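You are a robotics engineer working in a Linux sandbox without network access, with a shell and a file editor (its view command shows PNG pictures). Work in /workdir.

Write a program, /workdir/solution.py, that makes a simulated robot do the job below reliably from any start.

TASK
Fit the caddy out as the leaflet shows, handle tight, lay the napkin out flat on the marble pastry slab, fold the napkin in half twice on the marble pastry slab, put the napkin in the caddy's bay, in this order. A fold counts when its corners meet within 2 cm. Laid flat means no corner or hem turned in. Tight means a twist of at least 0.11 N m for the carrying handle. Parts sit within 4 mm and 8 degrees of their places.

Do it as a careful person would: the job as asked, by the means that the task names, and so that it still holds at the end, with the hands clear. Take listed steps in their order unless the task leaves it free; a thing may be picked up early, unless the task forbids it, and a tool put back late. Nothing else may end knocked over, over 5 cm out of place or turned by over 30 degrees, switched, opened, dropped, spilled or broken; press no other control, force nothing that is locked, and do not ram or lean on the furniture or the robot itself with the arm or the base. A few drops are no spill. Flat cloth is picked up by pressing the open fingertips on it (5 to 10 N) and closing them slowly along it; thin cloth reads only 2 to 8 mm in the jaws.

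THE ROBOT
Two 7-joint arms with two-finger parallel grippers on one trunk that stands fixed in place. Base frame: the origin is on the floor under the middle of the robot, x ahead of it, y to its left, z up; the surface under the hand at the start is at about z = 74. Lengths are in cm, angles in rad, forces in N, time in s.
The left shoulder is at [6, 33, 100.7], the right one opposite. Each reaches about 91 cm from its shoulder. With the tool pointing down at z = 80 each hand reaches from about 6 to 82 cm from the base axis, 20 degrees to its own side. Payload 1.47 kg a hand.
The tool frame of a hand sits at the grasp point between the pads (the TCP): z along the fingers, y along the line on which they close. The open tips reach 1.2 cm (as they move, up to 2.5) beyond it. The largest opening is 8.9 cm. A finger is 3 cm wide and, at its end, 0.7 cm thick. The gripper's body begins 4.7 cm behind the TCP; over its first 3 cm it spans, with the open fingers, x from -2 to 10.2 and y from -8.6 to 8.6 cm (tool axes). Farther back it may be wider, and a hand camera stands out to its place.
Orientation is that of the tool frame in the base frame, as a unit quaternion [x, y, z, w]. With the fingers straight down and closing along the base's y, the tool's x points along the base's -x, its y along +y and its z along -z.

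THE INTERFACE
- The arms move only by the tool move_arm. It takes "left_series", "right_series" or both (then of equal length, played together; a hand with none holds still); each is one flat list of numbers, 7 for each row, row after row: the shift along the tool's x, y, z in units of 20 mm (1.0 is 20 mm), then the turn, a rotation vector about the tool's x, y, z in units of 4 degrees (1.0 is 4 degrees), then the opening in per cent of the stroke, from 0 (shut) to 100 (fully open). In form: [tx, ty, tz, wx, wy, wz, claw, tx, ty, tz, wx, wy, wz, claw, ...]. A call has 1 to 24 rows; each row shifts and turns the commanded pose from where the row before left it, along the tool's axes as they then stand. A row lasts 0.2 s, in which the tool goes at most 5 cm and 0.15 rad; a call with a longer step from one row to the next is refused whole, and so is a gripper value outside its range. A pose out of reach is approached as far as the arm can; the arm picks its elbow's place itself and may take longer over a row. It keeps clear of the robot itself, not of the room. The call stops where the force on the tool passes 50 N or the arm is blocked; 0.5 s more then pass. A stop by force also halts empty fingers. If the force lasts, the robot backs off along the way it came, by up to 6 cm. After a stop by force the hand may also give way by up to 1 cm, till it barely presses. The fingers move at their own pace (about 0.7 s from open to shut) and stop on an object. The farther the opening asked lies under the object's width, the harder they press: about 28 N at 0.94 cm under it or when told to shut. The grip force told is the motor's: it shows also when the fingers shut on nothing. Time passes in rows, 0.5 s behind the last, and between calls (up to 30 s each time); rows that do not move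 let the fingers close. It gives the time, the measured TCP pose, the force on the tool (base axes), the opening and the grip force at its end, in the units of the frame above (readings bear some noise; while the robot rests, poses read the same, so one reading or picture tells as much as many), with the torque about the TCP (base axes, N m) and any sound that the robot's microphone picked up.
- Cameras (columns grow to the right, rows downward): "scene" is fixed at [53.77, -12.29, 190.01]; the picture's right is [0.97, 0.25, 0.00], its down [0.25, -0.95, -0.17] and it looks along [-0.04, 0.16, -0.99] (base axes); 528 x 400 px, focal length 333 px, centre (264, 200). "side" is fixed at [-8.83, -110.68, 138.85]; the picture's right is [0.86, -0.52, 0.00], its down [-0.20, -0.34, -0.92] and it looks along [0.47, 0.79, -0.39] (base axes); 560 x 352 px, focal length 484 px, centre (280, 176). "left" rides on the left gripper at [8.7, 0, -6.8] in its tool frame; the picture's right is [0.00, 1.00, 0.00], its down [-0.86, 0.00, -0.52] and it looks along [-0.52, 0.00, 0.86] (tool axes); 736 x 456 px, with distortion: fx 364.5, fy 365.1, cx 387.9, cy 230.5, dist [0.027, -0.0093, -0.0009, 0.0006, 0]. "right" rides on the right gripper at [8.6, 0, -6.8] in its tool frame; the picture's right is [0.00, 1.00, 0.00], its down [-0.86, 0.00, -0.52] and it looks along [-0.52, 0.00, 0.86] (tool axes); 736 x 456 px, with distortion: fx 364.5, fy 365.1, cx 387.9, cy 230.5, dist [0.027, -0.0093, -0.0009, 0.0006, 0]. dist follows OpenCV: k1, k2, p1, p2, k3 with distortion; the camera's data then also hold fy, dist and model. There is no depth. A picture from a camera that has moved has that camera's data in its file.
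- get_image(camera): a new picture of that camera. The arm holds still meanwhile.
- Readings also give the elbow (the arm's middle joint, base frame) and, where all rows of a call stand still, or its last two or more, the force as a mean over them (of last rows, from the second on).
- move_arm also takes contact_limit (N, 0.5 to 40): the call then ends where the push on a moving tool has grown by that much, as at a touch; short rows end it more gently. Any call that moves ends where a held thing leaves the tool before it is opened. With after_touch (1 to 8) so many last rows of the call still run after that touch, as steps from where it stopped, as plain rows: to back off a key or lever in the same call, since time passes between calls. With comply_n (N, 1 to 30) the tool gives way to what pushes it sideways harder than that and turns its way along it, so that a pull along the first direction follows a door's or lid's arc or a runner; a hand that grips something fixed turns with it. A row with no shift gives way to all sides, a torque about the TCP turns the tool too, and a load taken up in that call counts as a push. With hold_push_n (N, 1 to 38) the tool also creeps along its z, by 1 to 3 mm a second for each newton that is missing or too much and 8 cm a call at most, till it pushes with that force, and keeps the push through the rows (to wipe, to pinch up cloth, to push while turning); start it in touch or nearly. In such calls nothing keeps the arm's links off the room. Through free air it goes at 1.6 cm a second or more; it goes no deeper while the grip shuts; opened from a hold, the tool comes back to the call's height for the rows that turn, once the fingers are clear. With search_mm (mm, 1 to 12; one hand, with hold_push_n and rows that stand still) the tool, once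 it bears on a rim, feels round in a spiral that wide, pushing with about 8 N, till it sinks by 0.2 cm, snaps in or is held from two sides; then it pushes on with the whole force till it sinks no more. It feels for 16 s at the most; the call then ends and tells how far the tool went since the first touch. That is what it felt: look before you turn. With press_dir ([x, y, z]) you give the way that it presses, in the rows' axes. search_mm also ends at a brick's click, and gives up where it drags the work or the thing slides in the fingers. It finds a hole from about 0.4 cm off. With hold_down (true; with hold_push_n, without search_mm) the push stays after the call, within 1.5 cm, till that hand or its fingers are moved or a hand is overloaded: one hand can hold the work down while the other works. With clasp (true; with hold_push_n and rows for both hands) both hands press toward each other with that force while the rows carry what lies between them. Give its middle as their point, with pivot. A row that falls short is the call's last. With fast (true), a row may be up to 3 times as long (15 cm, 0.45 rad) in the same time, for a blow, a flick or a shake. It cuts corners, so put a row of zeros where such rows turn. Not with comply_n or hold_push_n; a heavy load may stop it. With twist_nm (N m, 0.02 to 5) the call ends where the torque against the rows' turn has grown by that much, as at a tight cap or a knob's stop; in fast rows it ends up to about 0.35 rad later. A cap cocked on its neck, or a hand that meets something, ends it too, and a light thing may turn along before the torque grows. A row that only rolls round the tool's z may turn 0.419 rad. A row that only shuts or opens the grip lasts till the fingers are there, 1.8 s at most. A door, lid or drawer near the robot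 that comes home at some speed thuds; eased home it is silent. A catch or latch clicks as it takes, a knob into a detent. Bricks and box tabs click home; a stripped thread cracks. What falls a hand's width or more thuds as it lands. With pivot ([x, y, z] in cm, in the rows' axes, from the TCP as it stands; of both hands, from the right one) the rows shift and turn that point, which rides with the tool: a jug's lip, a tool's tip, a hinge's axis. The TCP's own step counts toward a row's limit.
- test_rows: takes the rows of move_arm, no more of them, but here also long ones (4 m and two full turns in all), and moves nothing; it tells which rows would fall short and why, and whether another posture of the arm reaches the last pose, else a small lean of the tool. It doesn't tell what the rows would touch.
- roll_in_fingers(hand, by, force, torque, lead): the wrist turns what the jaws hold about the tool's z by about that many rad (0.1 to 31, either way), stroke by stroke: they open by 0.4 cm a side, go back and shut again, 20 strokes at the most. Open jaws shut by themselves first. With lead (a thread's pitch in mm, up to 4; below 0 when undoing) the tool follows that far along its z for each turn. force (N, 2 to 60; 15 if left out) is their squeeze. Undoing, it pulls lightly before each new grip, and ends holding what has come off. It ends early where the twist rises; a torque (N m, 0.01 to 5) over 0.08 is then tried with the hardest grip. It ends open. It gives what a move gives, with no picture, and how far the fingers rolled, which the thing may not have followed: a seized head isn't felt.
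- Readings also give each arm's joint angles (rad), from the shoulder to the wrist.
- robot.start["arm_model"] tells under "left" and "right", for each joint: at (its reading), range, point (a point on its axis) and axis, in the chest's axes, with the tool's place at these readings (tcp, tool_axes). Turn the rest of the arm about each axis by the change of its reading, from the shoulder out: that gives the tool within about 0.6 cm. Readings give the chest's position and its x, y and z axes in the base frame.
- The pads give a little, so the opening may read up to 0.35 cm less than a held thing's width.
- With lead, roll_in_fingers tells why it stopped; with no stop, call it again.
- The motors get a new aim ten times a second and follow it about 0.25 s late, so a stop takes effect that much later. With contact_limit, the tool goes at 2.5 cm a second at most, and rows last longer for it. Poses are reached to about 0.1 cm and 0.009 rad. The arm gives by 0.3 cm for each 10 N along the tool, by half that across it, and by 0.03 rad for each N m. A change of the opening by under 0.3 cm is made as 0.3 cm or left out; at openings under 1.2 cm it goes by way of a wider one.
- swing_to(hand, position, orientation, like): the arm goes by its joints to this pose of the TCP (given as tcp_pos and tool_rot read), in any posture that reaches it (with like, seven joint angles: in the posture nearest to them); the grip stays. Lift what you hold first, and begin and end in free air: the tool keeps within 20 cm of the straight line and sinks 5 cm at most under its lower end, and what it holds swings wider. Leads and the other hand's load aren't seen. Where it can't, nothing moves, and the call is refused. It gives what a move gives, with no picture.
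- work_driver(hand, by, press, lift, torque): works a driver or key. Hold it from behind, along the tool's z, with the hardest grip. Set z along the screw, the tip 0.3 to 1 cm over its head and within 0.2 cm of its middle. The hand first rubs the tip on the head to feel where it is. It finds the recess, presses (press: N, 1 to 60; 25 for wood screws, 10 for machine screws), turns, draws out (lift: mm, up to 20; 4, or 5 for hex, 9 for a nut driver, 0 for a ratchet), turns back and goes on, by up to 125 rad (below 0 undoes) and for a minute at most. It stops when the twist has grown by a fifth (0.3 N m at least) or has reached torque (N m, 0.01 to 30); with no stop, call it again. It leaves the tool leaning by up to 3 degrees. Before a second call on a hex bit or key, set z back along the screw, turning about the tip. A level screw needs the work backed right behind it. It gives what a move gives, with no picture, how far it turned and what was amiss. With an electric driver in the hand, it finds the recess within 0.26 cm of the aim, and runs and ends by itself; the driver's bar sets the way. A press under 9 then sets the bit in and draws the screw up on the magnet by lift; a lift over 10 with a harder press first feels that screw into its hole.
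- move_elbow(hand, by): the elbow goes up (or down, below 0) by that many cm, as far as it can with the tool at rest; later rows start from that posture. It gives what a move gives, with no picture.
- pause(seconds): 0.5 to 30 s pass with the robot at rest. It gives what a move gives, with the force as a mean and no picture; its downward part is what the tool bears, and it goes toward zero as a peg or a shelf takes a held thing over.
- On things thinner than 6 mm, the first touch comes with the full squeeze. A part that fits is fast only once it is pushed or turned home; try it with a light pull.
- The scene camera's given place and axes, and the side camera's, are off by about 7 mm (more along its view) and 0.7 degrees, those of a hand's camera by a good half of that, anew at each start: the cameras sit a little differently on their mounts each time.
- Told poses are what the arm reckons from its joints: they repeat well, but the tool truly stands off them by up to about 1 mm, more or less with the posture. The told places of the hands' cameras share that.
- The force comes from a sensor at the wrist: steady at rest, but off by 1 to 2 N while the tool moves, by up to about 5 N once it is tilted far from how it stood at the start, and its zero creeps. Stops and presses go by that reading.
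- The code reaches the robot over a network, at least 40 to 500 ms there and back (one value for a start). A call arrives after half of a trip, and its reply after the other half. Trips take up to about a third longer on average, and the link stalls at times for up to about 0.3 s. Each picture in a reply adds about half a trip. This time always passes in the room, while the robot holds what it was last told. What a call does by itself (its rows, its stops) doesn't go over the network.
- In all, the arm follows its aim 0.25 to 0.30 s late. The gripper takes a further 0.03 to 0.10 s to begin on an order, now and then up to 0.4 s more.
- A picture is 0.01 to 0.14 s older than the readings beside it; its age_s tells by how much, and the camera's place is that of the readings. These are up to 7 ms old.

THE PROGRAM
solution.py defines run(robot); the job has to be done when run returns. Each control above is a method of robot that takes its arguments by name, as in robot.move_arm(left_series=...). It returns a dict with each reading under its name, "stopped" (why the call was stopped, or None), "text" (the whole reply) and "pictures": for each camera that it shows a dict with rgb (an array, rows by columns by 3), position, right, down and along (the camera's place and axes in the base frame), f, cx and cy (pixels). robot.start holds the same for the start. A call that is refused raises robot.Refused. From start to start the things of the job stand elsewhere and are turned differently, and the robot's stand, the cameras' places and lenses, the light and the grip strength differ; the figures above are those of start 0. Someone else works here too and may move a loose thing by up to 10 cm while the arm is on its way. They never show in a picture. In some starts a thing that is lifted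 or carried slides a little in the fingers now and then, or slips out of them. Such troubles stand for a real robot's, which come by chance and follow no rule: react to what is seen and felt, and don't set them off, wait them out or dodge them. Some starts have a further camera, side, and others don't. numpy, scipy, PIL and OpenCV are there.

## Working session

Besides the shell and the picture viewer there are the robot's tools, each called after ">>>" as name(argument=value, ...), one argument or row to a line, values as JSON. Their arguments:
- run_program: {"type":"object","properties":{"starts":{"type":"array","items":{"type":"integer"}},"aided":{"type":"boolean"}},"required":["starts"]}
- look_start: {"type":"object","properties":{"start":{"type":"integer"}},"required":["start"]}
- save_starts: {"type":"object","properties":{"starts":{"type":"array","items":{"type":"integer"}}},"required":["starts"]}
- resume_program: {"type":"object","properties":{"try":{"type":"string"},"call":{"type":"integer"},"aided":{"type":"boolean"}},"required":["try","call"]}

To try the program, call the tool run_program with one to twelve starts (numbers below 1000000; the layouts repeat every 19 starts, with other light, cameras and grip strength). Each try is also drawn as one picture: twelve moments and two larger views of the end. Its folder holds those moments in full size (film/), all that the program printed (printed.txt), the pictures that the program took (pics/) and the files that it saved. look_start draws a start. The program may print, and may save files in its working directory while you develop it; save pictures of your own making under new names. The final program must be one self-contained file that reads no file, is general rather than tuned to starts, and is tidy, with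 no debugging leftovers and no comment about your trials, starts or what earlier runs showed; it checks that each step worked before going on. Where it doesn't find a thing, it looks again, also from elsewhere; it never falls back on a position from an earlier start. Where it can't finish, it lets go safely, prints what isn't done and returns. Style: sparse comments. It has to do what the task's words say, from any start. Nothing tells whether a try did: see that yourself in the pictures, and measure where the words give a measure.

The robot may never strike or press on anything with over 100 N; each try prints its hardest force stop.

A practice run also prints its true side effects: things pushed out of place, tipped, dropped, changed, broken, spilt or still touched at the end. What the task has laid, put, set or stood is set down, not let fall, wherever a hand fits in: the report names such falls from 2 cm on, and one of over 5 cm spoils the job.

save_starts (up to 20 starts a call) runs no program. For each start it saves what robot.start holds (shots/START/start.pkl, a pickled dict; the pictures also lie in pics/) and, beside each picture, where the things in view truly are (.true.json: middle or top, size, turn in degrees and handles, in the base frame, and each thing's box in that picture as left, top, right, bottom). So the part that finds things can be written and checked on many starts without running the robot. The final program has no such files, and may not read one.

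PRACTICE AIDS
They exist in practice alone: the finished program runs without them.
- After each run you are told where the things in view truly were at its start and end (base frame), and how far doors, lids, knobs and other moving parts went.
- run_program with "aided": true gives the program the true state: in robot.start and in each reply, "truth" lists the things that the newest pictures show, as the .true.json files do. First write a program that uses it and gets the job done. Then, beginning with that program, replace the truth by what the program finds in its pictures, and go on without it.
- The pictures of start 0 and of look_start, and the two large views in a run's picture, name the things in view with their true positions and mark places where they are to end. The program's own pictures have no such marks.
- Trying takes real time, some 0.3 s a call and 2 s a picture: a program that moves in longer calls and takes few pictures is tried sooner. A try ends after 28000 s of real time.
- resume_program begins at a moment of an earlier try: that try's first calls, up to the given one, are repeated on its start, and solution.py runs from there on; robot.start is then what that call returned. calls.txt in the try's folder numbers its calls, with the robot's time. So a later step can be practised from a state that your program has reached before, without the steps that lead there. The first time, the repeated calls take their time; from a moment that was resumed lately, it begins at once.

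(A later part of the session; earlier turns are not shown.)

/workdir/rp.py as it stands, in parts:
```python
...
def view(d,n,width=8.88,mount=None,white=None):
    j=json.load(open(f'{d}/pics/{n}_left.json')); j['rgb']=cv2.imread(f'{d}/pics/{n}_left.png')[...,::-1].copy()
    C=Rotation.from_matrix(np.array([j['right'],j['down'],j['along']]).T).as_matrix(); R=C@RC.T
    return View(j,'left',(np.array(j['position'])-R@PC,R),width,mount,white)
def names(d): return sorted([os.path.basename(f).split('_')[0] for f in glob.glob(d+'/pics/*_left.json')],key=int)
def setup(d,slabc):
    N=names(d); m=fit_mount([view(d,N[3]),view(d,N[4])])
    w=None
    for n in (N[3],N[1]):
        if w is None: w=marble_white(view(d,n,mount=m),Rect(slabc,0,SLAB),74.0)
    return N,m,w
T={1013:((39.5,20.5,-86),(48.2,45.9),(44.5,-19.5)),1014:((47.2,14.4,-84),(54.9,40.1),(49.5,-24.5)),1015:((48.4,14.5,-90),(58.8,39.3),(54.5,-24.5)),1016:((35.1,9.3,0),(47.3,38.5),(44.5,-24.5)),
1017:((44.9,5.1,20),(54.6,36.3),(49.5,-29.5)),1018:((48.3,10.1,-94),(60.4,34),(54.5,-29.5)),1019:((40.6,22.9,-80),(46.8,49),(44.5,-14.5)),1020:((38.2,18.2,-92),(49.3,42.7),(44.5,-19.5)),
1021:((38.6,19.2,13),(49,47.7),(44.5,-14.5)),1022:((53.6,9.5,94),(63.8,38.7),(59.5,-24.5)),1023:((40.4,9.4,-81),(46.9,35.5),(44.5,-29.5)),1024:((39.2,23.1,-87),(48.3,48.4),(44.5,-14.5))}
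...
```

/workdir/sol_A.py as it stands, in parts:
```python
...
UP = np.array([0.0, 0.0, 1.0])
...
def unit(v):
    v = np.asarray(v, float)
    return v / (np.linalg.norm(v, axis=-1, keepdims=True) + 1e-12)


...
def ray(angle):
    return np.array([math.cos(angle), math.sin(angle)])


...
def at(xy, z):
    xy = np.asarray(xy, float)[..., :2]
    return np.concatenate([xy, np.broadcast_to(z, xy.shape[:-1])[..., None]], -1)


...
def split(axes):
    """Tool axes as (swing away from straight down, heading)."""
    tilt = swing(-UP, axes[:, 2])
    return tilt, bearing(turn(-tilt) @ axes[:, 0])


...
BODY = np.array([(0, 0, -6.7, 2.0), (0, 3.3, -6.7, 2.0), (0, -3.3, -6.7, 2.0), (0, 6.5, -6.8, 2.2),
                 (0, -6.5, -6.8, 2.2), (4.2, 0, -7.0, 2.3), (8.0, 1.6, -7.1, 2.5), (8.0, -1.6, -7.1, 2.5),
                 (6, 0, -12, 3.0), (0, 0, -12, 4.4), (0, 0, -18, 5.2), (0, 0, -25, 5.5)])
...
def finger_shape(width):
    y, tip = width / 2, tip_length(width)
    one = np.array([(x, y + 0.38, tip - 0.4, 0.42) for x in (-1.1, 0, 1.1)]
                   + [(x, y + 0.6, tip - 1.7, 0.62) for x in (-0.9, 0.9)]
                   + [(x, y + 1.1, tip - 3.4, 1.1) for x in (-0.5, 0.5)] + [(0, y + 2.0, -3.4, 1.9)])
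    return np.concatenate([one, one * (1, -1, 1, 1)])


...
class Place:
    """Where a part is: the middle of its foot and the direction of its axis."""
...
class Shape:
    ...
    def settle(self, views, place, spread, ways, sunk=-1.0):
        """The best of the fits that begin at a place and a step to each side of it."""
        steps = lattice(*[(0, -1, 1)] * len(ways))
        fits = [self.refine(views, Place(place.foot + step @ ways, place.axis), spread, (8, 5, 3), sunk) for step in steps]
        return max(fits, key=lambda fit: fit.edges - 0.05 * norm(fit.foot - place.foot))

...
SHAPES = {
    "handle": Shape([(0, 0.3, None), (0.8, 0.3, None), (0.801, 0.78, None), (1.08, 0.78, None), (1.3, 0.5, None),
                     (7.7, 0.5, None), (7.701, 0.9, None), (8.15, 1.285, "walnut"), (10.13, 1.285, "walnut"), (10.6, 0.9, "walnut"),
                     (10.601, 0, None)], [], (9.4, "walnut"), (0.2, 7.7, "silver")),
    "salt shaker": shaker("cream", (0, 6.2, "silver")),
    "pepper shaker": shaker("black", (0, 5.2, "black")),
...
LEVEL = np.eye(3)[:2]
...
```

View /workdir/m.png

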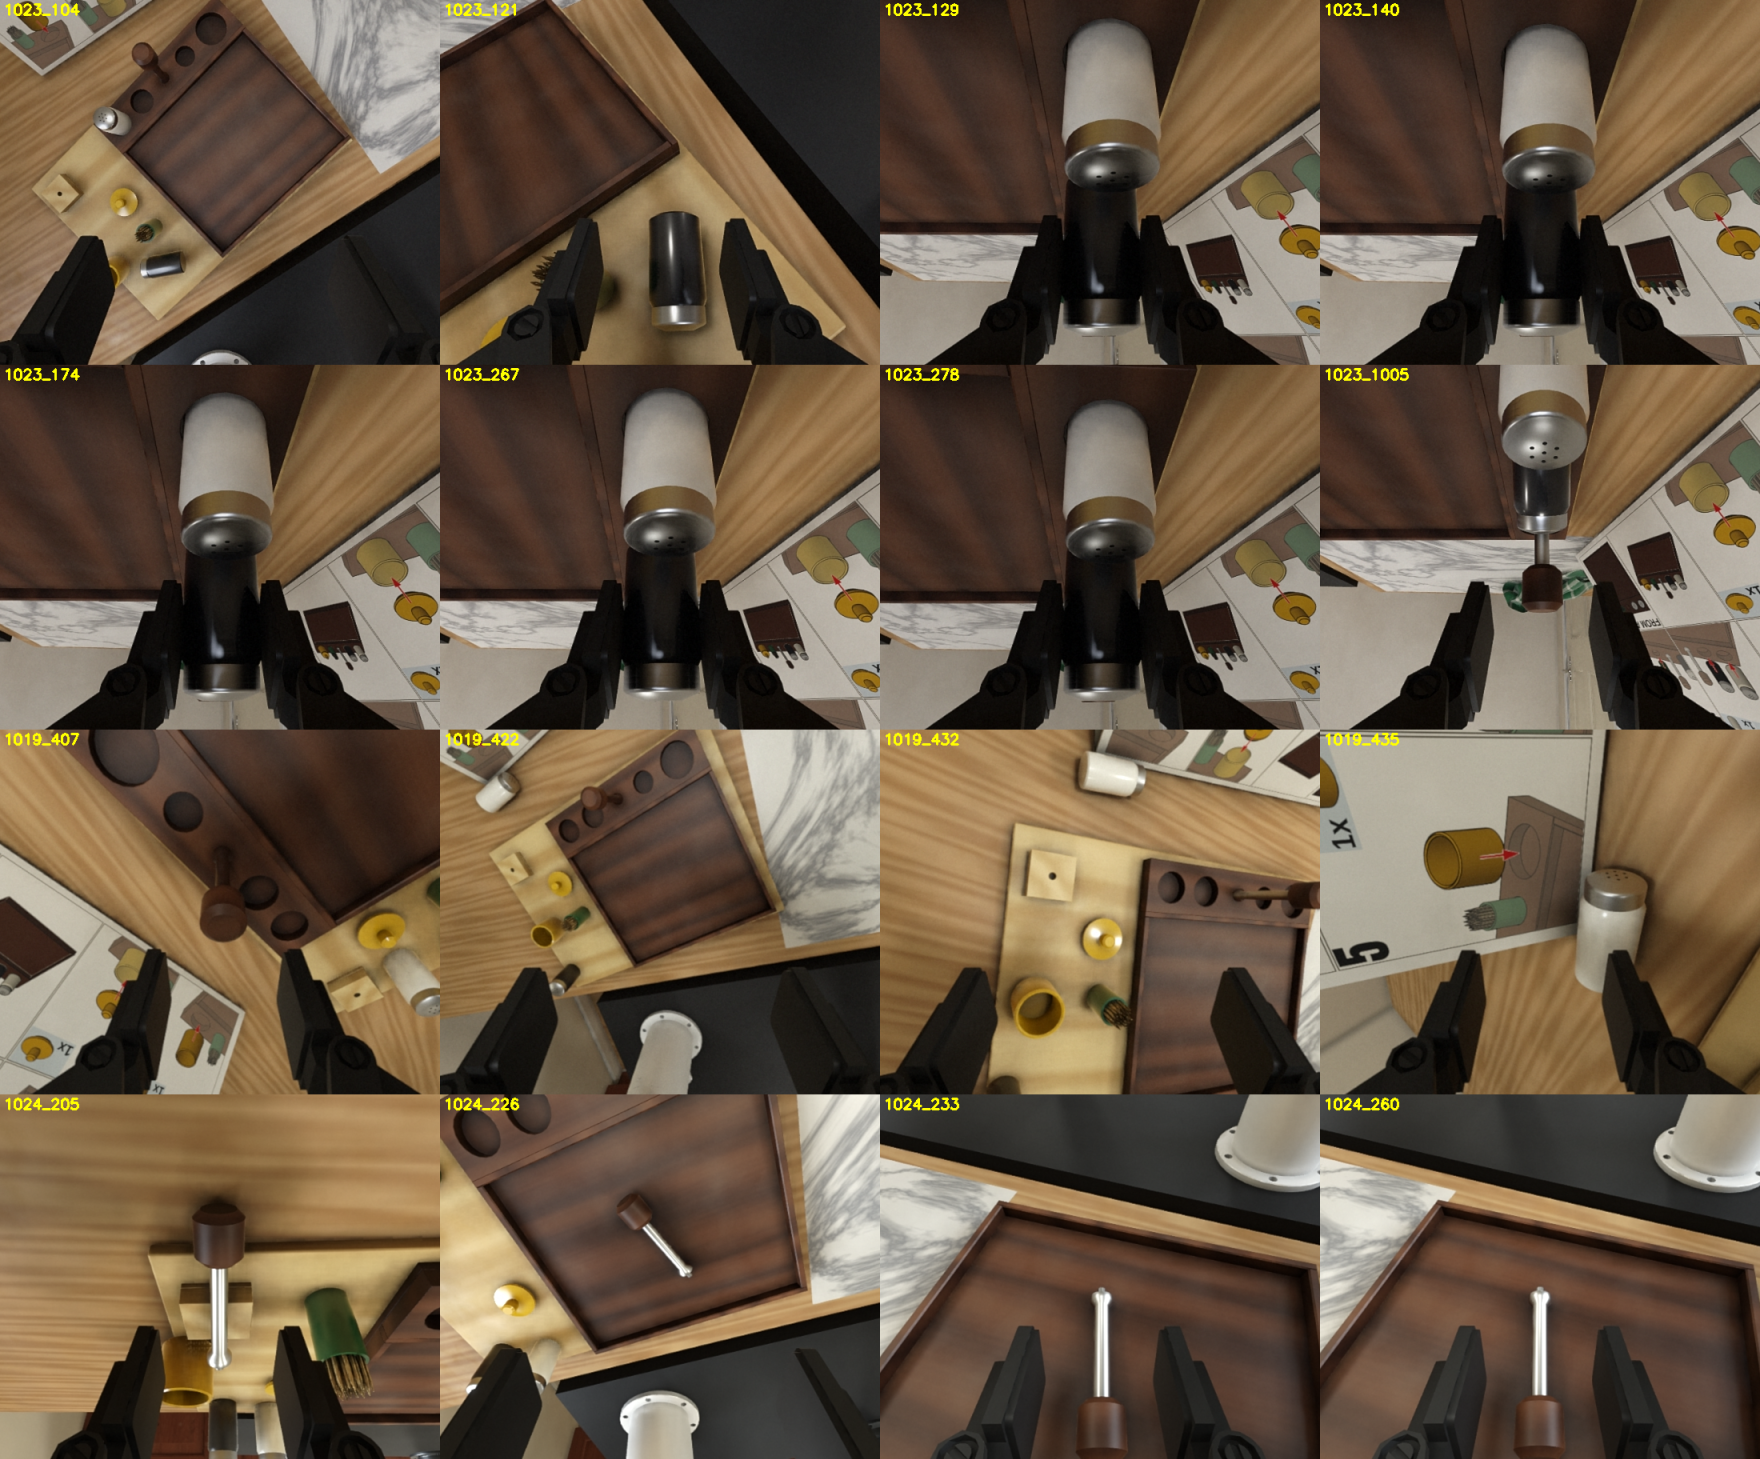

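```bash
cd /workdir; sed -n 195,225p runs/067_start1024/calls.txt | awk '{printf "%s:%s:%s ", $1,$2,substr($4,1,5)}'; echo; tail -75 runs/067_start1013/calls.txt | awk '{printf "%s:%s:%s ", $1,$2,substr($4,1,5)}'; echo; cat > r3.py <<'E'
from rp import *
d='runs/067_start1024'; N,m,w=setup(d,T[1024][2]); sh=SHAPES['handle']
v=view(d,'233',4.4,m,w); P,R=v.pose
ax=unit(at(ray(np.radians(20)),0.05)); b=Place(np.array([36.1,22.8,76.7])-5.3*ax,ax)
p=sh.settle([v],b,(0.3,0.15,0.03),0.35*LEVEL,0.75); print(b.foot,p.foot,p.axis,p.edges)
for sp in (finger_shape(4.4),BODY):
    q=P-6*UP+sp[:,:3]@R.T; print(np.c_[q,q[:,2]-sp[:,3]][:12])
E
python r3.py; grep -n "def stow" -A48 src/cloth_do.py; grep -n "def carry" -A62 src/cloth_do.py; sed -n '/def do(self)/,$p' src/cloth_do.py; ls runs/067_start1013/pics | sort -n | tail -16 | tr '\n' ' '
```

```text
195:360.4:move_ 196:361.7:pause 197:362.1:get_i 198:363.5:move_ 199:366.2:move_ 200:367.9:move_ 201:369.4:move_ 202:373.0:move_ 203:376.5:move_ 204:377.9:pause 205:378.2:get_i 206:380.5:move_ 207:381.9:pause 208:382.2:get_i 209:386.0:move_ 210:387.3:pause 211:387.7:get_i 212:390.4:move_ 213:391.8:pause 214:392.1:get_i 215:394.9:move_ 216:396.2:pause 217:396.6:get_i 218:403.0:move_ 219:406.6:move_ 220:408.0:pause 221:408.4:get_i 222:409.8:move_ 223:412.5:move_ 224:414.2:move_ 225:415.7:move_ 
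1013:2271.4:move_ 1014:2273.2:move_ 1015:2275.1:move_ 1016:2276.2:move_ 1017:2277.9:move_ 1018:2279.7:move_ 1019:2281.0:move_ 1020:2281.3:test_ 1021:2281.8:test_ 1022:2282.1:test_ 1023:2285.0:move_ 1024:2287.0:move_ 1025:2288.8:move_ 1026:2292.2:move_ 1027:2295.6:move_ 1028:2296.9:move_ 1029:2301.2:move_ 1030:2302.6:pause 1031:2302.9:get_i 1032:2305.4:move_ 1033:2308.0:move_ 1034:2309.4:pause 1035:2309.7:get_i 1036:2312.0:move_ 1037:2313.3:pause 1038:2313.7:get_i 1039:2314.5:test_ 1040:2314.9:test_ 1041:2317.9:move_ 1042:2321.8:move_ 1043:2323.5:move_ 1044:2326.0:move_ 1045:2329.1:move_ 1046:2332.1:move_ 1047:2333.6:move_ 1048:2333.9:test_ 1049:2338.7:move_ 1050:2340.6:pause 1051:2342.7:move_ 1052:2344.0:move_ 1053:2345.0:move_ 1054:2348.6:move_ 1055:2349.7:move_ 1056:2351.4:move_ 1057:2352.7:move_ 1058:2356.6:move_ 1059:2358.0:pause 1060:2358.4:get_i 1061:2360.7:move_ 1062:2362.1:pause 1063:2362.5:get_i 1064:2367.9:test_ 1065:2374.0:move_ 1066:2377.7:move_ 1067:2381.8:move_ 1068:2384.5:move_ 1069:2386.1:move_ 1070:2396.1:move_ 1071:2397.8:move_ 1072:2401.7:move_ 1073:2403.3:move_ 1074:2405.2:pause 1075:2406.7:move_ 1076:2407.8:move_ 1077:2408.9:move_ 1078:2410.2:move_ 1079:2412.2:move_ 1080:2416.7:move_ 1081:2421.3:move_ 1082:2425.6:move_ 1083:2427.5:move_ 1084:2429.5:move_ 1085:2431.2:move_ 1086:2436.9:move_ 1087:2440.2:move_ 
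[31.13 20.99 76.44] [31.35 21.13 76.37] [0.94 0.34 0.05] 0.564981795595242
[[38.14 26.26 75.84 75.42]
 [37.72 26.11 76.85 76.43]
 [37.31 25.97 77.85 77.43]
 [39.11 26.84 76.54 75.92]
 [38.43 26.61 78.19 77.57]
 [40.26 27.78 77.58 76.48]
 [39.88 27.65 78.5  77.4 ]
 [41.8  29.29 78.97 77.07]
 [39.86 21.39 75.86 75.44]
 [39.45 21.25 76.87 76.45]
 [39.03 21.11 77.88 77.46]
 [40.98 21.56 76.57 75.95]]
[[46.05 26.35 80.31 78.31]
 [44.95 29.46 80.29 78.29]
 [47.15 23.24 80.33 78.33]
 [43.96 32.51 80.32 78.12]
 [48.31 20.25 80.38 78.18]
 [44.72 25.9  84.28 81.98]
 [42.84 26.94 87.8  85.3 ]
 [43.91 23.93 87.81 85.31]
 [48.36 27.21 87.93 84.93]
 [50.63 27.98 82.43 78.03]
 [55.81 29.83 84.82 79.62]
 [61.85 31.99 87.62 82.12]]
717:    def stow(self, cloth):
718-        def holds(edge):
719-            return [(4 * tilt, by_faces("stow", self.room.brink, edge, HALF, sense, (0.55, 0, 0, 0, sense * tilt / 2, sense * tilt)))
720-                    for tilt in (0.5, 0.25, 0, -0.2) for sense in (1, -1)]
721-
722-        self.under = []
723-        if self.juts(cloth):
724-            self.room.park("right")
725-            with suppress(Failed):
726-                self.fitter.find_caddy()
727-        return self.from_brink(cloth, HALF, holds, lambda hold, edge: self.trailing(hold))
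728-
729-    def tuck_in(self, cloth):
730-        """Slides the packet to the middle of the bay."""
731-        holds = [Hold("slide", cloth.shape.centre, edge.inward, 2.0, 4.0, False, 0) for edge in cloth.edges[:2]]
732-        spin = wrap(4 * (self.bay.angle - cloth.shape.angle)) / 4
733-        return self.attempt([(0, hold) for hold in holds],
734-                            lambda hold: [(0, self.sliding(hold, Rect(self.bay.centre, hold.frame.angle + spin)))], self.slide)
735-
736-    def unfold(self, cloth):
737-        """Opens a fold that came out badly, if it can by the top layer's hem."""
738-        options = None
739-        if len(self.spines) == 1:
740-            edge = facing(cloth, self.spines[0])
741-            tops = sorted((cloth.top_corner(index) for index in self.open_corners(cloth)), key=lambda top: top[0] @ edge.way)
742-            hem = Hem(*(end + (np.clip((top - end) @ edge.inward, 0, 4) + 2.5 * (match < 0.75)) * edge.inward
743-                        for end, (top, match) in zip(edge.ends, tops)))
744-            options = [(30 + 3 * sense, by_hem(hem, sense, 4.5, bite=6.2, pinned=False, tilt=0)) for sense in (1, -1)]
745-        self.spines, self.undone = [], self.undone + 1
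746-        self.spread(cloth, options)
747-
748-    def juts(self, cloth):
749-        return self.room.brink.local(cloth.outline)[:, 0].max() > 0
750-
751-    def misfit(self, cloth):
752-        """How far the outline is from that of a napkin folded as often as this one was."""
753-        long = [len(self.spines) == 1 and abs(edge.way @ self.spines[0]) < 0.7 for edge in cloth.edges]
754-        gaps = abs(np.array([edge.length for edge in cloth.edges]) - np.where(long, SIDE, HALF))
755-        return max(gaps.max(), max(dent[0] for dent in cloth.dents[::3]) - 0.3) - 2.5 * self.juts(cloth)
756-
757-    def open_corners(self, cloth):
758-        """The corners of the outline at which the napkin's own corners lie."""
759-        return np.argsort(cloth.corners @ sum(self.spines))[:3 - len(self.spines)]
760-
761-    def gap(self, cloth, index):
762-        """How far apart the layers' corners lie there, from the top one, the outline and what was seen beneath."""
763-        top, match = cloth.top_corner(index)
764-        corners = [top, cloth.dents[3 * index][1]] + [point for point in self.under if norm(point - top) < 9]
765-        gap = max(norm(a - b) for a, b in itertools.combinations(corners, 2)) + 6 * max(0.85 - match, 0) + self.doubt
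516:    def carry(self, hold, path, stations):
517-        """Pinches the cloth up and, if it holds as it rises, takes it along the path."""
518-        if hold.by_faces:
519-            self.grasp(hold, stations[0])
520-        else:
521-            self.rub([self.opened(hold, stations[0], width) for width in np.linspace(hold.width, 0, int(hold.width / 0.4))], 7)
522-        hands, step, self.dented = list(stations[0]), 3.0 if hold.by_faces else 4.5, np.inf
523-        risen = 3 + (hold.kind == "stow")
524-        if self.holding(hands):
525-            self.glide(stations[1:risen], step)
526-            if self.holding(hands):
527-                return self.finish(hold, self.deliver(hold, path[risen - 1:], stations[risen:], step))
528-            self.glide([{hand: (position + 2.5 * UP, axes) for hand, (position, axes) in station.items()}
529-                        for station in stations[risen - 2::-1]], step)
530-        self.let_go(np.zeros(2))
531-        self.barred.append(hold)
532-        self.rig.report("the fingers missed the napkin")
533-
534-    def deliver(self, hold, path, stations, step):
535-        """Follows the rest of a path; gives the frame at which the hold ends."""
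536-        def upto(key):
537-            return next(i for i, point in enumerate(path) if point[2] > key - 0.01)
538-
539-        hung, frame = upto(4 if hold.kind == "stow" else 1), path[-1][0]
540-        if hold.kind == "stow":
541-            (hand,) = stations[0]
542-            self.glide(stations[:1], step)
543-            if not self.rig.possible(stations):
544-                with suppress(Halted):
545-                    self.room.rebend(hand, *self.rig.pose(hand))
546-        self.glide(stations[:hung + 1], step)
547-        rest = stations[hung + 1:] if hold.stretch == 1 else self.tauten(hold, stations[hung:])
548-        if hold.kind != "fold":
549-            self.rig.call("pause", seconds=1.0)
550-        step = {"stow": 2.0, "half": 2.5}.get(hold.kind, step)
551-        if hold.kind == "half":
552-            self.glide(stations[hung + 1:upto(3) + 1], step)
553-            frame, rest = self.aim(hold, frame, stations[upto(3):])
554-        self.glide(rest, step)
555-        return frame
556-
557-    def finish(self, hold, frame):
558-        """Lets go at the end of a path, and strokes out the edge that was held."""
559-        way = hold.sense * ray(frame.angle)
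560-        self.centre = frame.centre - {"half": 4, "fold": 5, "stow": 5, "tip": 20}.get(hold.kind, 14) * way
561-        carried = [hold.frame.axes @ spine * (hold.sense, 1) @ frame.axes for spine in self.spines]
562-        self.spines = {"half": [-way], "fold": self.spines + [-way], "stow": carried}.get(hold.kind, [])
563-        self.held, self.checked, self.fresh = hold.sense * way * (hold.kind == "hem"), False, False
564-        self.led = way * (hold.kind in ("hem", "part", "chord"))
565-        self.barred.clear()
566-        self.let_go(way)
567-        if hold.kind in ("hem", "half"):
568-            self.smooth(frame.centre + hold.depth * way, way, 7.8, 0.3, hold.span)
569-
570-    def attempt(self, options, paths, action):
571-        """Does the best of the options; tells whether there was one."""
572-        plan = self.choose(options, paths)[1:]
573-        if plan:
574-            (hold, path, _), shortfalls = plan, self.rig.shortfalls
575-            self.rig.report(f"next move: {hold.kind}")
576-            try:
577-                action(*plan)
578-            except Halted as halt:
    def do(self):
        while self.rig.time < PATIENCE + 150 * len(self.spines):
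            try:
                if self.advance(self.look()):
                    if not self.sound:
                        self.rig.report("not sure: the napkin's corners may lie over 2 cm apart")
                    return
            except TROUBLES as trouble:
                self.rig.report(trouble)
                self.put_down()
        raise Failed("the napkin is not " + ("laid flat and folded", "folded a second time", "in the bay")[len(self.spines)])
1056_right.json 1056_right.png 1059_right.json 1059_right.png 1074_right.json 1074_right.png 1096_right.json 1096_right.png 1100_left.json 1100_left.png 1103_left.json 1103_left.png 1125_right.json 1125_right.png 1129_right.json 1129_right.png 
```

View /workdir/runs/067_start1013/film.png

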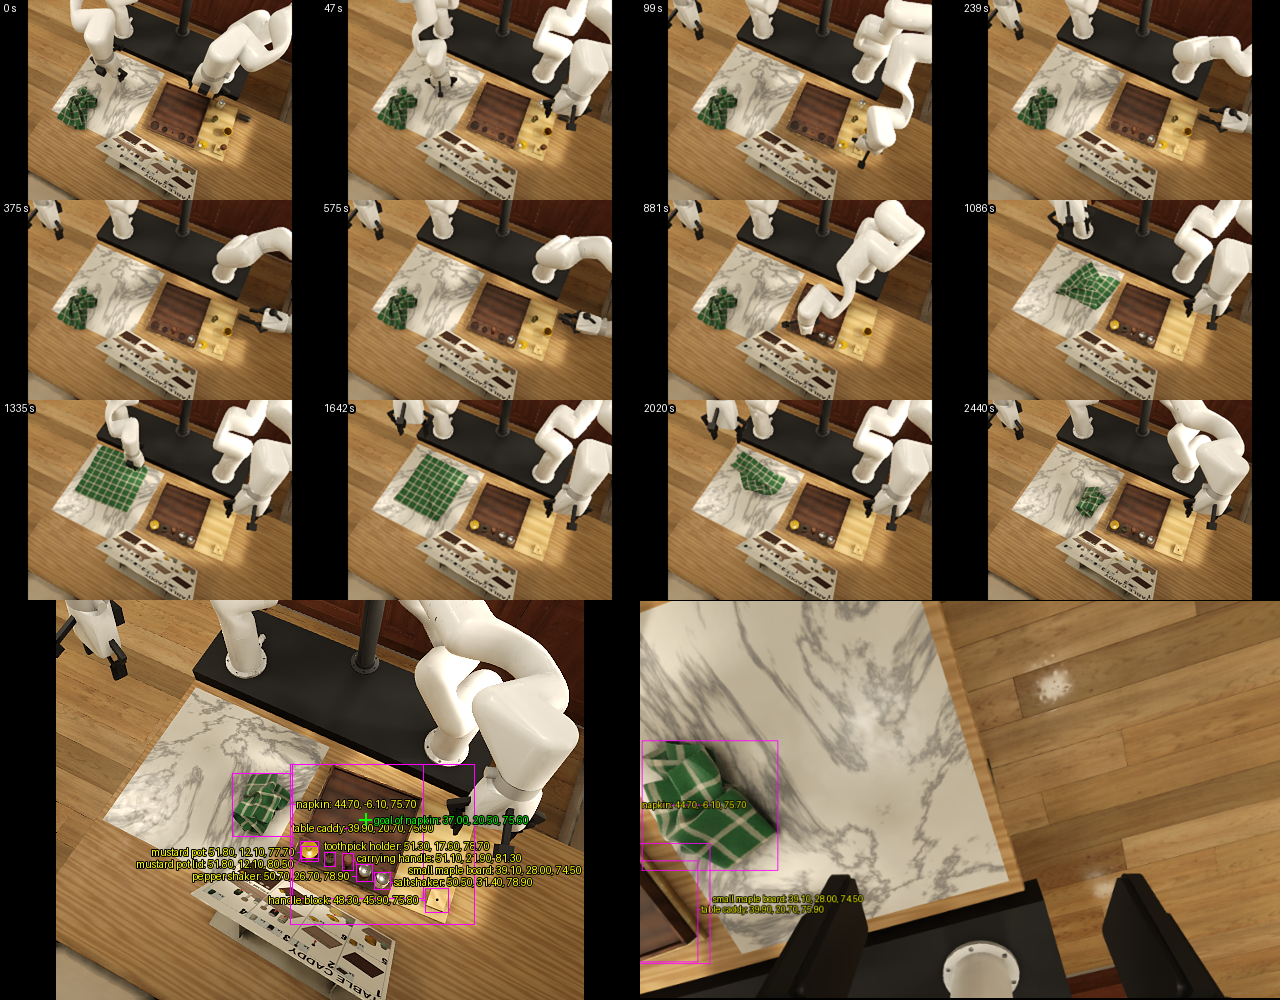

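```bash
cd /workdir; head -22 runs/067_start1013/printed.txt; echo; head -24 runs/067_start1017/printed.txt; echo; head -12 runs/067_start1022/printed.txt; sed -n 570,612p src/cloth_do.py; grep -n "def glide" -A12 src/cloth_do.py; grep -n "def trailing" -A32 src/cloth_do.py; grep -n "def from_brink" -A42 src/cloth_do.py; grep -n "def choose" -A45 src/cloth_do.py; python - <<'E'
from rp import *
d='runs/067_start1013'
for n in names(d):
    if 70<=int(n)<=460:
        P,R=view(d,n).pose
        if P[2]<92: print(n,P,'head %.0f'%np.degrees(split(R)[1]),'z',R[:,2],'y',R[:,1])
E
```

```text
207 s: the handle is in its place
233 s: the salt shaker is in its place
326 s: the caddy is not where it was
564 s: the pepper shaker does not go in
628 s: the caddy is not where it was
863 s: the pepper shaker is in its place
893 s: the toothpick holder is in its place
920 s: the mustard pot is in its place
948 s: the lid is in its place
963 s: the napkin shows 25% of its area, folds: 0
963 s: next move: turn
995 s: the napkin shows 28% of its area, folds: 0
995 s: next move: chord
1061 s: the napkin shows 59% of its area, folds: 0
1061 s: next move: turn
1099 s: the napkin shows 50% of its area, folds: 0
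1099 s: next move: chord
1156 s: the napkin shows 81% of its area, folds: 0
1156 s: next move: part
1209 s: the napkin shows 87% of its area, folds: 0
1209 s: next move: hem
1233 s: the fingers missed the napkin

192 s: the handle is in its place
215 s: the salt shaker is in its place
244 s: the pepper shaker is in its place
269 s: the toothpick holder is in its place
292 s: the mustard pot is in its place
312 s: the lid is in its place
325 s: the napkin shows 27% of its area, folds: 0
325 s: next move: turn
351 s: the napkin shows 30% of its area, folds: 0
351 s: next move: chord
406 s: the napkin shows 74% of its area, folds: 0
406 s: next move: chord
458 s: the napkin shows 85% of its area, folds: 0
458 s: next move: hem
493 s: next move: stroke
516 s: the napkin shows 90% of its area, folds: 0
516 s: next move: hem
548 s: next move: stroke
571 s: the napkin shows 86% of its area, folds: 0
571 s: next move: stroke
584 s: next move: stroke
600 s: next move: stroke
637 s: the napkin shows 94% of its area, folds: 0
637 s: next move: hem

202 s: the handle is in its place
232 s: the salt shaker is in its place
265 s: the pepper shaker is in its place
293 s: the toothpick holder is in its place
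318 s: the mustard pot is in its place
341 s: the lid is in its place
356 s: the napkin shows 27% of its area, folds: 0
356 s: next move: turn
392 s: the napkin shows 30% of its area, folds: 0
392 s: next move: chord
428 s: the fingers missed the napkin
438 s: the napkin shows 29% of its area, folds: 0
    def attempt(self, options, paths, action):
        """Does the best of the options; tells whether there was one."""
        plan = self.choose(options, paths)[1:]
        if plan:
            (hold, path, _), shortfalls = plan, self.rig.shortfalls
            self.rig.report(f"next move: {hold.kind}")
            try:
                action(*plan)
            except Halted as halt:
                self.rig.report(halt)
                self.barred += [hold] if isinstance(halt, Short) else [hold, hold]
                self.put_down()
            if self.rig.shortfalls > shortfalls:
                self.awkward.append(path[-1][0])
        return bool(plan)

    # -------- the steps

    def bring_round(self, cloth, options):
        """Turns the heaped napkin on the table if the hands can hardly get at its best pair of places; tells whether it did."""
        def paths(hold):
            for merit, goal in self.goals(hold):
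                path = self.sliding(hold, goal)
                swept = at([frame.world(hold.outline) for frame, _, _ in path], self.rig.table)
                if (max(self.ease(*goal.world(pair)) for pair, in hold.needs) > ease + 1
                        and self.room.distance(swept).min() > 0 and self.caddy.margin(swept).max() < -0.5):
                    yield merit, path

        top = max((worth for worth, _ in options), default=0)
        pairs = [hold.frame.world(hold.points) for worth, hold in options if hold.span and hold.sense > 0 and worth > top - 2]
        ease = max((self.ease(*pair) for pair in pairs), default=AMPLE)
        hull = cv2.approxPolyDP(cv2.convexHull(cloth.outline.astype(np.float32)), 0.7, True)[:, 0]
        holds = [Hold("turn", cloth.centre, ray(angle), 3.5, 7.0, False, 0) for angle in (0.8, 2.4)]
        return ease < 1 and self.attempt(
            [(0, hold.spreading(hold.frame.local(hull), [[hold.frame.local(pair)] for pair in pairs])) for hold in holds
             if cloth.covers(hold.frame.world([(-4.5, 0), (4.5, 0)])).all()], paths, self.slide)

    def weighed(self, cloth, options, spread):
        """Varies the worths of holds by chance. Where a strip is missing, the edge that led last may be the doubled one."""
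        lacking = HEAPED < cloth.area / SIDE ** 2 < 0.93
        return [(worth + spread * self.chance.normal() - 6 * (lacking and ray(hold.frame.angle) @ self.led > 0.8), hold)
                for worth, hold in options]

463:    def glide(self, stations, step):
464-        """Moves on through the stations, also after a slip or where an arm falls a little short."""
465-        while stations:
466-            try:
467-                return self.rig.move(stations, step)
468-            except (Slipped, Short) as stop:
469-                gaps = [max(norm(pose[0] - self.rig.pose(hand)[0]) for hand, pose in station.items()) for station in stations]
470-                if isinstance(stop, Short) and min(gaps) > 7:
471-                    raise
472-                stations = stations[int(np.argmin(gaps)) + isinstance(stop, Short):]
473-
474-    def let_go(self, way):
475-        """Opens the fingers a little above the surface and draws them off, so that the edge falls flat."""
313:    def trailing(self, hold):
314-        """Paths that hang the packet up and let it trail down into the bay."""
315-        source, centre, floor = self.floor(hold.frame.centre), self.bay.centre, self.floor(self.bay.centre)
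316-        lift = [(Rect(hold.frame.world((-back, 0)), hold.frame.angle), source + height, key)
317-                for back, height, key in ((2, 7, 1), (7, 13, 1.4), (11, 16, 1.7))]
318-        for course, cruise in itertools.product(self.bay.angle + np.array([0, np.pi]), (23, 33)):
319-            way, angle = ray(course), course + np.pi * (hold.sense < 0)
320-            start, spin = lift[-1][0].centre, wrap(angle - hold.frame.angle)
321-            end = centre - 16 * way
322-            flight = [(Rect(start + t * (end - start), hold.frame.angle + t * spin), self.rig.table + cruise, 2 + t)
323-                      for t in np.linspace(0, 1, 9)]
324-            lowest = np.array([at(frame.world([(0, -8), (0, 0), (0, 8)]), z - 16) for frame, z, _ in flight])
325-            descent = [(Rect(centre + (ahead + 1.6 - hold.depth) * way, angle), floor + height, key) for ahead, height, key in
326-                       ((-16, 17, 4), (-13, 15.2, 4.3), (-8, 13.5, 4.6), (-3, 11.3, 5), (2, 7.6, 5.5), (6.5, 2.5, 6))]
327-            if self.room.distance(lowest).min() > 2.0:
328-                yield -0.1 * (cruise - 23) - 0.3 * abs(spin), lift + flight + descent
329-
330-    def route(self, hold, hands, path, least):
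331-        """The room left on a path, and the hands' poses along it from the pinch on."""
332-        path = [(hold.frame, self.floor(hold.frame.centre), 0)] + path
333-        postures = []
334-        for frame, z, key in [point for point in path if abs(point[2] - round(point[2])) < 1e-6][::-1]:
335-            postures.insert(0, self.posture(hold, hands, frame, z, round(key)))
336-            if postures[0][0] <= least:
337-                return least, None
338-        stations, score = [{} for _ in path], min(posture[0] for posture in postures)
339-        for hand in hands:
340-            swings = np.array([split(posture[1][hand])[0] for posture in postures])
341-            for station, (frame, z, key) in zip(stations, path):
342-                tips, heading, _ = self.grips(hold, hands, frame, z)[hand]
343-                axes = turn([np.interp(key, range(len(swings)), column) for column in swings.T]) @ tool(heading)
344-                station[hand] = tips - TIP * axes[:, 2], axes
345-        extra = [widened(station, WIDEST - hold.span) for station, point in zip(stations, path) if hold.stretch > 1 <= point[2]]
660:    def from_brink(self, cloth, length, holds, paths):
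661-        """Slides the folded napkin until it juts out over the brink; when it does, carries it off by its faces."""
662-        brink = self.room.brink
663-        edge = facing(cloth, ray(brink.angle))
664-        way = unit(sum(np.sign(side.way @ edge.inward) * side.way for side in cloth.edges if abs(side.way @ edge.inward) > 0.7))
665-        edge = Hem(*(edge.ends.mean(0) + np.outer((1, -1), HALF / 2 * across(way))))
666-        end = edge.ends.mean(0) + length * edge.inward
667-        jut, along = brink.local(end)
668-        if (abs(jut - JUT) < 0.45 and abs(edge.inward @ brink.axes[1]) < 0.04
669-                and self.attempt(holds(edge), lambda hold: paths(hold, edge), self.carry)):
670-            return True
671-        merits, reach = {}, SLAB[0] / 2 - 11
672-        for place in sorted({*np.clip(along + np.arange(-24, 25, 3), -reach, reach)}, key=lambda place: abs(place - along)):
673-            there = Hem(*brink.world([(JUT - length, place + HALF / 2), (JUT - length, place - HALF / 2)]))
674-            merits[place] = self.choose(holds(there), lambda hold: paths(hold, there))[0] - 0.05 * abs(place - along)
675-            if merits[place] > 1.5:
676-                break
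677-        place = max(merits, key=merits.get)
678-        # Cloth that hangs over the brink skews if it is slid along it.
679-        skews = self.juts(cloth) and abs(place - along) > 1.5
680-        goal = Rect(brink.world((-8.5, along) if skews else (JUT - 6, place)), brink.angle + np.pi / 2)
681-        hold = Hold("slide", end - 6 * edge.inward, across(edge.inward), 2.0, 4.0, False, 0)
682-        return merits[place] > -np.inf and self.attempt([(0, hold)], lambda hold: [(0, self.sliding(hold, goal))], self.slide)
683-
684-    def lay_out(self, cloth):
685-        """One move toward the napkin lying flat on the slab; when it does, the first fold."""
686-        depths = [depth for depth, _, _ in cloth.dents]
687-        if cloth.area < 0.83 * SIDE ** 2 or max(depths) > 6:
688-            return self.spread(cloth)
689-        self.turned = False
690-        dents = sorted((dent for dent in cloth.dents if dent[0] > (1.0 if self.idle < 7 else 1.6)), key=lambda dent: -dent[0])
691-        dented, before = sum(depth for depth, _, _ in dents), self.dented
692-        astray = self.slab.margin(cloth.corners).min() < 0.2
693-        if dents and dented < min(before - 1.0, 0.7 * before, 7 + 5 * self.held.any() + 20 * bool(self.idle)) and not (astray and len(dents) > 1):
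694-            self.dented = dented
695-            if any([self.smooth(place, out, max(4.8, depth + 1.5), depth) for depth, place, out in dents[:3]]):
696-                return
697-        if dents or astray or not self.fold(cloth):
698-            options = self.weighed(cloth, ways_to_turn(cloth, bool(dents) and before < np.inf), min(self.idle, 3))
699-            self.attempt(options, self.lays, self.carry) or self.shift(cloth) or self.spread(cloth)
700-
701-    def fold(self, cloth):
702-        return self.attempt([(-2 * edge.inward @ self.held, Hold("half", edge.ends.mean(0), -edge.inward, span=edge.length - 2 * INSET))
365:    def choose(self, options, paths):
366-        """The best of the (worth, hold) options that can be done, as (merit, hold, path, stations)."""
367-        best = (-np.inf,)
368-        for worth, hold in sorted(options, key=lambda option: -option[0]):
369-            if worth + 3 * AMPLE + 2 < best[0] or hold.barred_by(self.barred):
370-                continue
371-            shares, refusals = self.shares(hold), 0
372-            ways = [(merit - 5 * sum(alike(path[-1][0], goal, 7) for goal in self.awkward), path)
373-                    for merit, path in (paths(hold) if shares[0][0] > 0 else [])]
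374-            ways.sort(key=lambda way: -way[0])
375-            for (merit, path), (bound, hands) in itertools.product(ways, shares):
376-                least = max((best[0] + 0.1 - worth - merit) / 2, 0)
377-                score, stations = self.route(hold, hands, path, least) if bound > least and refusals < 5 else (least, None)
378-                if score > least and self.doable(stations, hold.sense * ray(path[-1][0].angle)):
379-                    best = worth + merit + 2 * score, hold, path, stations
380-                elif score > least:
381-                    refusals += 1
382-        return best
383-
384-    # -------- moving
385-
386-    def opened(self, hold, station, width):
387-        """The poses and grips that set the fingertips on the surface, `width` apart."""
388-        poses = {}
389-        for hand, (position, axes) in station.items():
390-            tips = position + TIP * axes[:, 2] + at(hold.pinned * width / 2 * ray(hold.frame.angle), FINGER * abs(axes[2, 0]))
391-            poses[hand] = tips - tip_length(width) * axes[:, 2], axes, percent(width)
392-        return poses
393-
394-    def approach(self, goals):
395-        """Takes two hands that are nearly there together, else one after the other."""
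396-        rig = self.rig
397-        if len(goals) == 2 and all(norm(rig.pose(hand)[0] - position) < 15 and norm(rig.pose(hand)[1] - axes) < 0.8
398-                                   for hand, (position, axes, _) in goals.items()):
399-            return rig.move([goals])
400-        for hand in HANDS:
401-            if hand not in goals or hand == "left" and len(goals) == 2:
402-                self.room.park(hand)
403-        for hand in sorted(goals, reverse=True):
404-            self.room.reach(hand, goals[hand][:2], goals[hand][2])
405-
406-    def press(self, stations, force):
407-        """Sets the fingertips down at the first station, and takes them through the others while they press."""
408-        rig, first = self.rig, stations[0]
409-        with suppress(Slipped):
410-            rig.move([{hand: (position + 0.3 * UP, axes) for hand, (position, axes, _) in first.items()}], 1.0, contact_limit=4)
072 [50.81 21.94 89.48] head -30 z [ 0. -0. -1.] y [-0.5  -0.86  0.  ]
092 [25.8  38.1  87.01] head 50 z [ 0.  0. -1.] y [ 0.76 -0.65  0.  ]
099 [49.81 31.52 84.68] head 35 z [-0. -0. -1.] y [ 0.57 -0.82  0.  ]
106 [49.93 31.56 87.75] head 35 z [-0.01  0.01 -1.  ] y [ 0.58 -0.82 -0.01]
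110 [26.53 54.08 82.37] head -87 z [ 0.06 -0.94 -0.34] y [-1.   -0.06 -0.01]
118 [50.37 27.6  85.04] head 87 z [-0.02 -0.35 -0.94] y [ 1.   -0.06  0.  ]
129 [50.77 28.35 84.99] head 87 z [-0.02 -0.34 -0.94] y [ 1.   -0.06 -0.  ]
163 [50.91 28.15 85.04] head 87 z [-0.02 -0.35 -0.94] y [ 1.   -0.06 -0.  ]
190 [26.59 54.18 82.47] head -86 z [ 0.06 -0.94 -0.34] y [-1.   -0.06 -0.  ]
197 [50.52 27.58 85.06] head 86 z [-0.02 -0.35 -0.94] y [ 1.   -0.07  0.01]
208 [50.81 28.43 85.  ] head 86 z [-0.02 -0.35 -0.94] y [ 1.   -0.06  0.  ]
241 [51.02 26.89 85.07] head 86 z [-0.02 -0.35 -0.94] y [ 1.   -0.07  0.  ]
326 [26.57 54.23 82.5 ] head -87 z [ 0.04 -0.94 -0.35] y [-1.   -0.05 -0.  ]
333 [50.64 27.32 84.77] head 85 z [-0.03 -0.33 -0.94] y [ 1.   -0.09 -0.01]
359 [26.45 54.2  82.45] head -86 z [ 0.05 -0.94 -0.35] y [-1.   -0.06  0.  ]
366 [50.54 27.45 85.  ] head 86 z [-0.03 -0.34 -0.94] y [ 1.   -0.08 -0.  ]
376 [51.05 27.52 85.04] head 86 z [-0.02 -0.34 -0.94] y [ 1.   -0.07  0.  ]
409 [51.12 26.92 85.04] head 86 z [-0.02 -0.34 -0.94] y [ 1.   -0.07 -0.  ]
```

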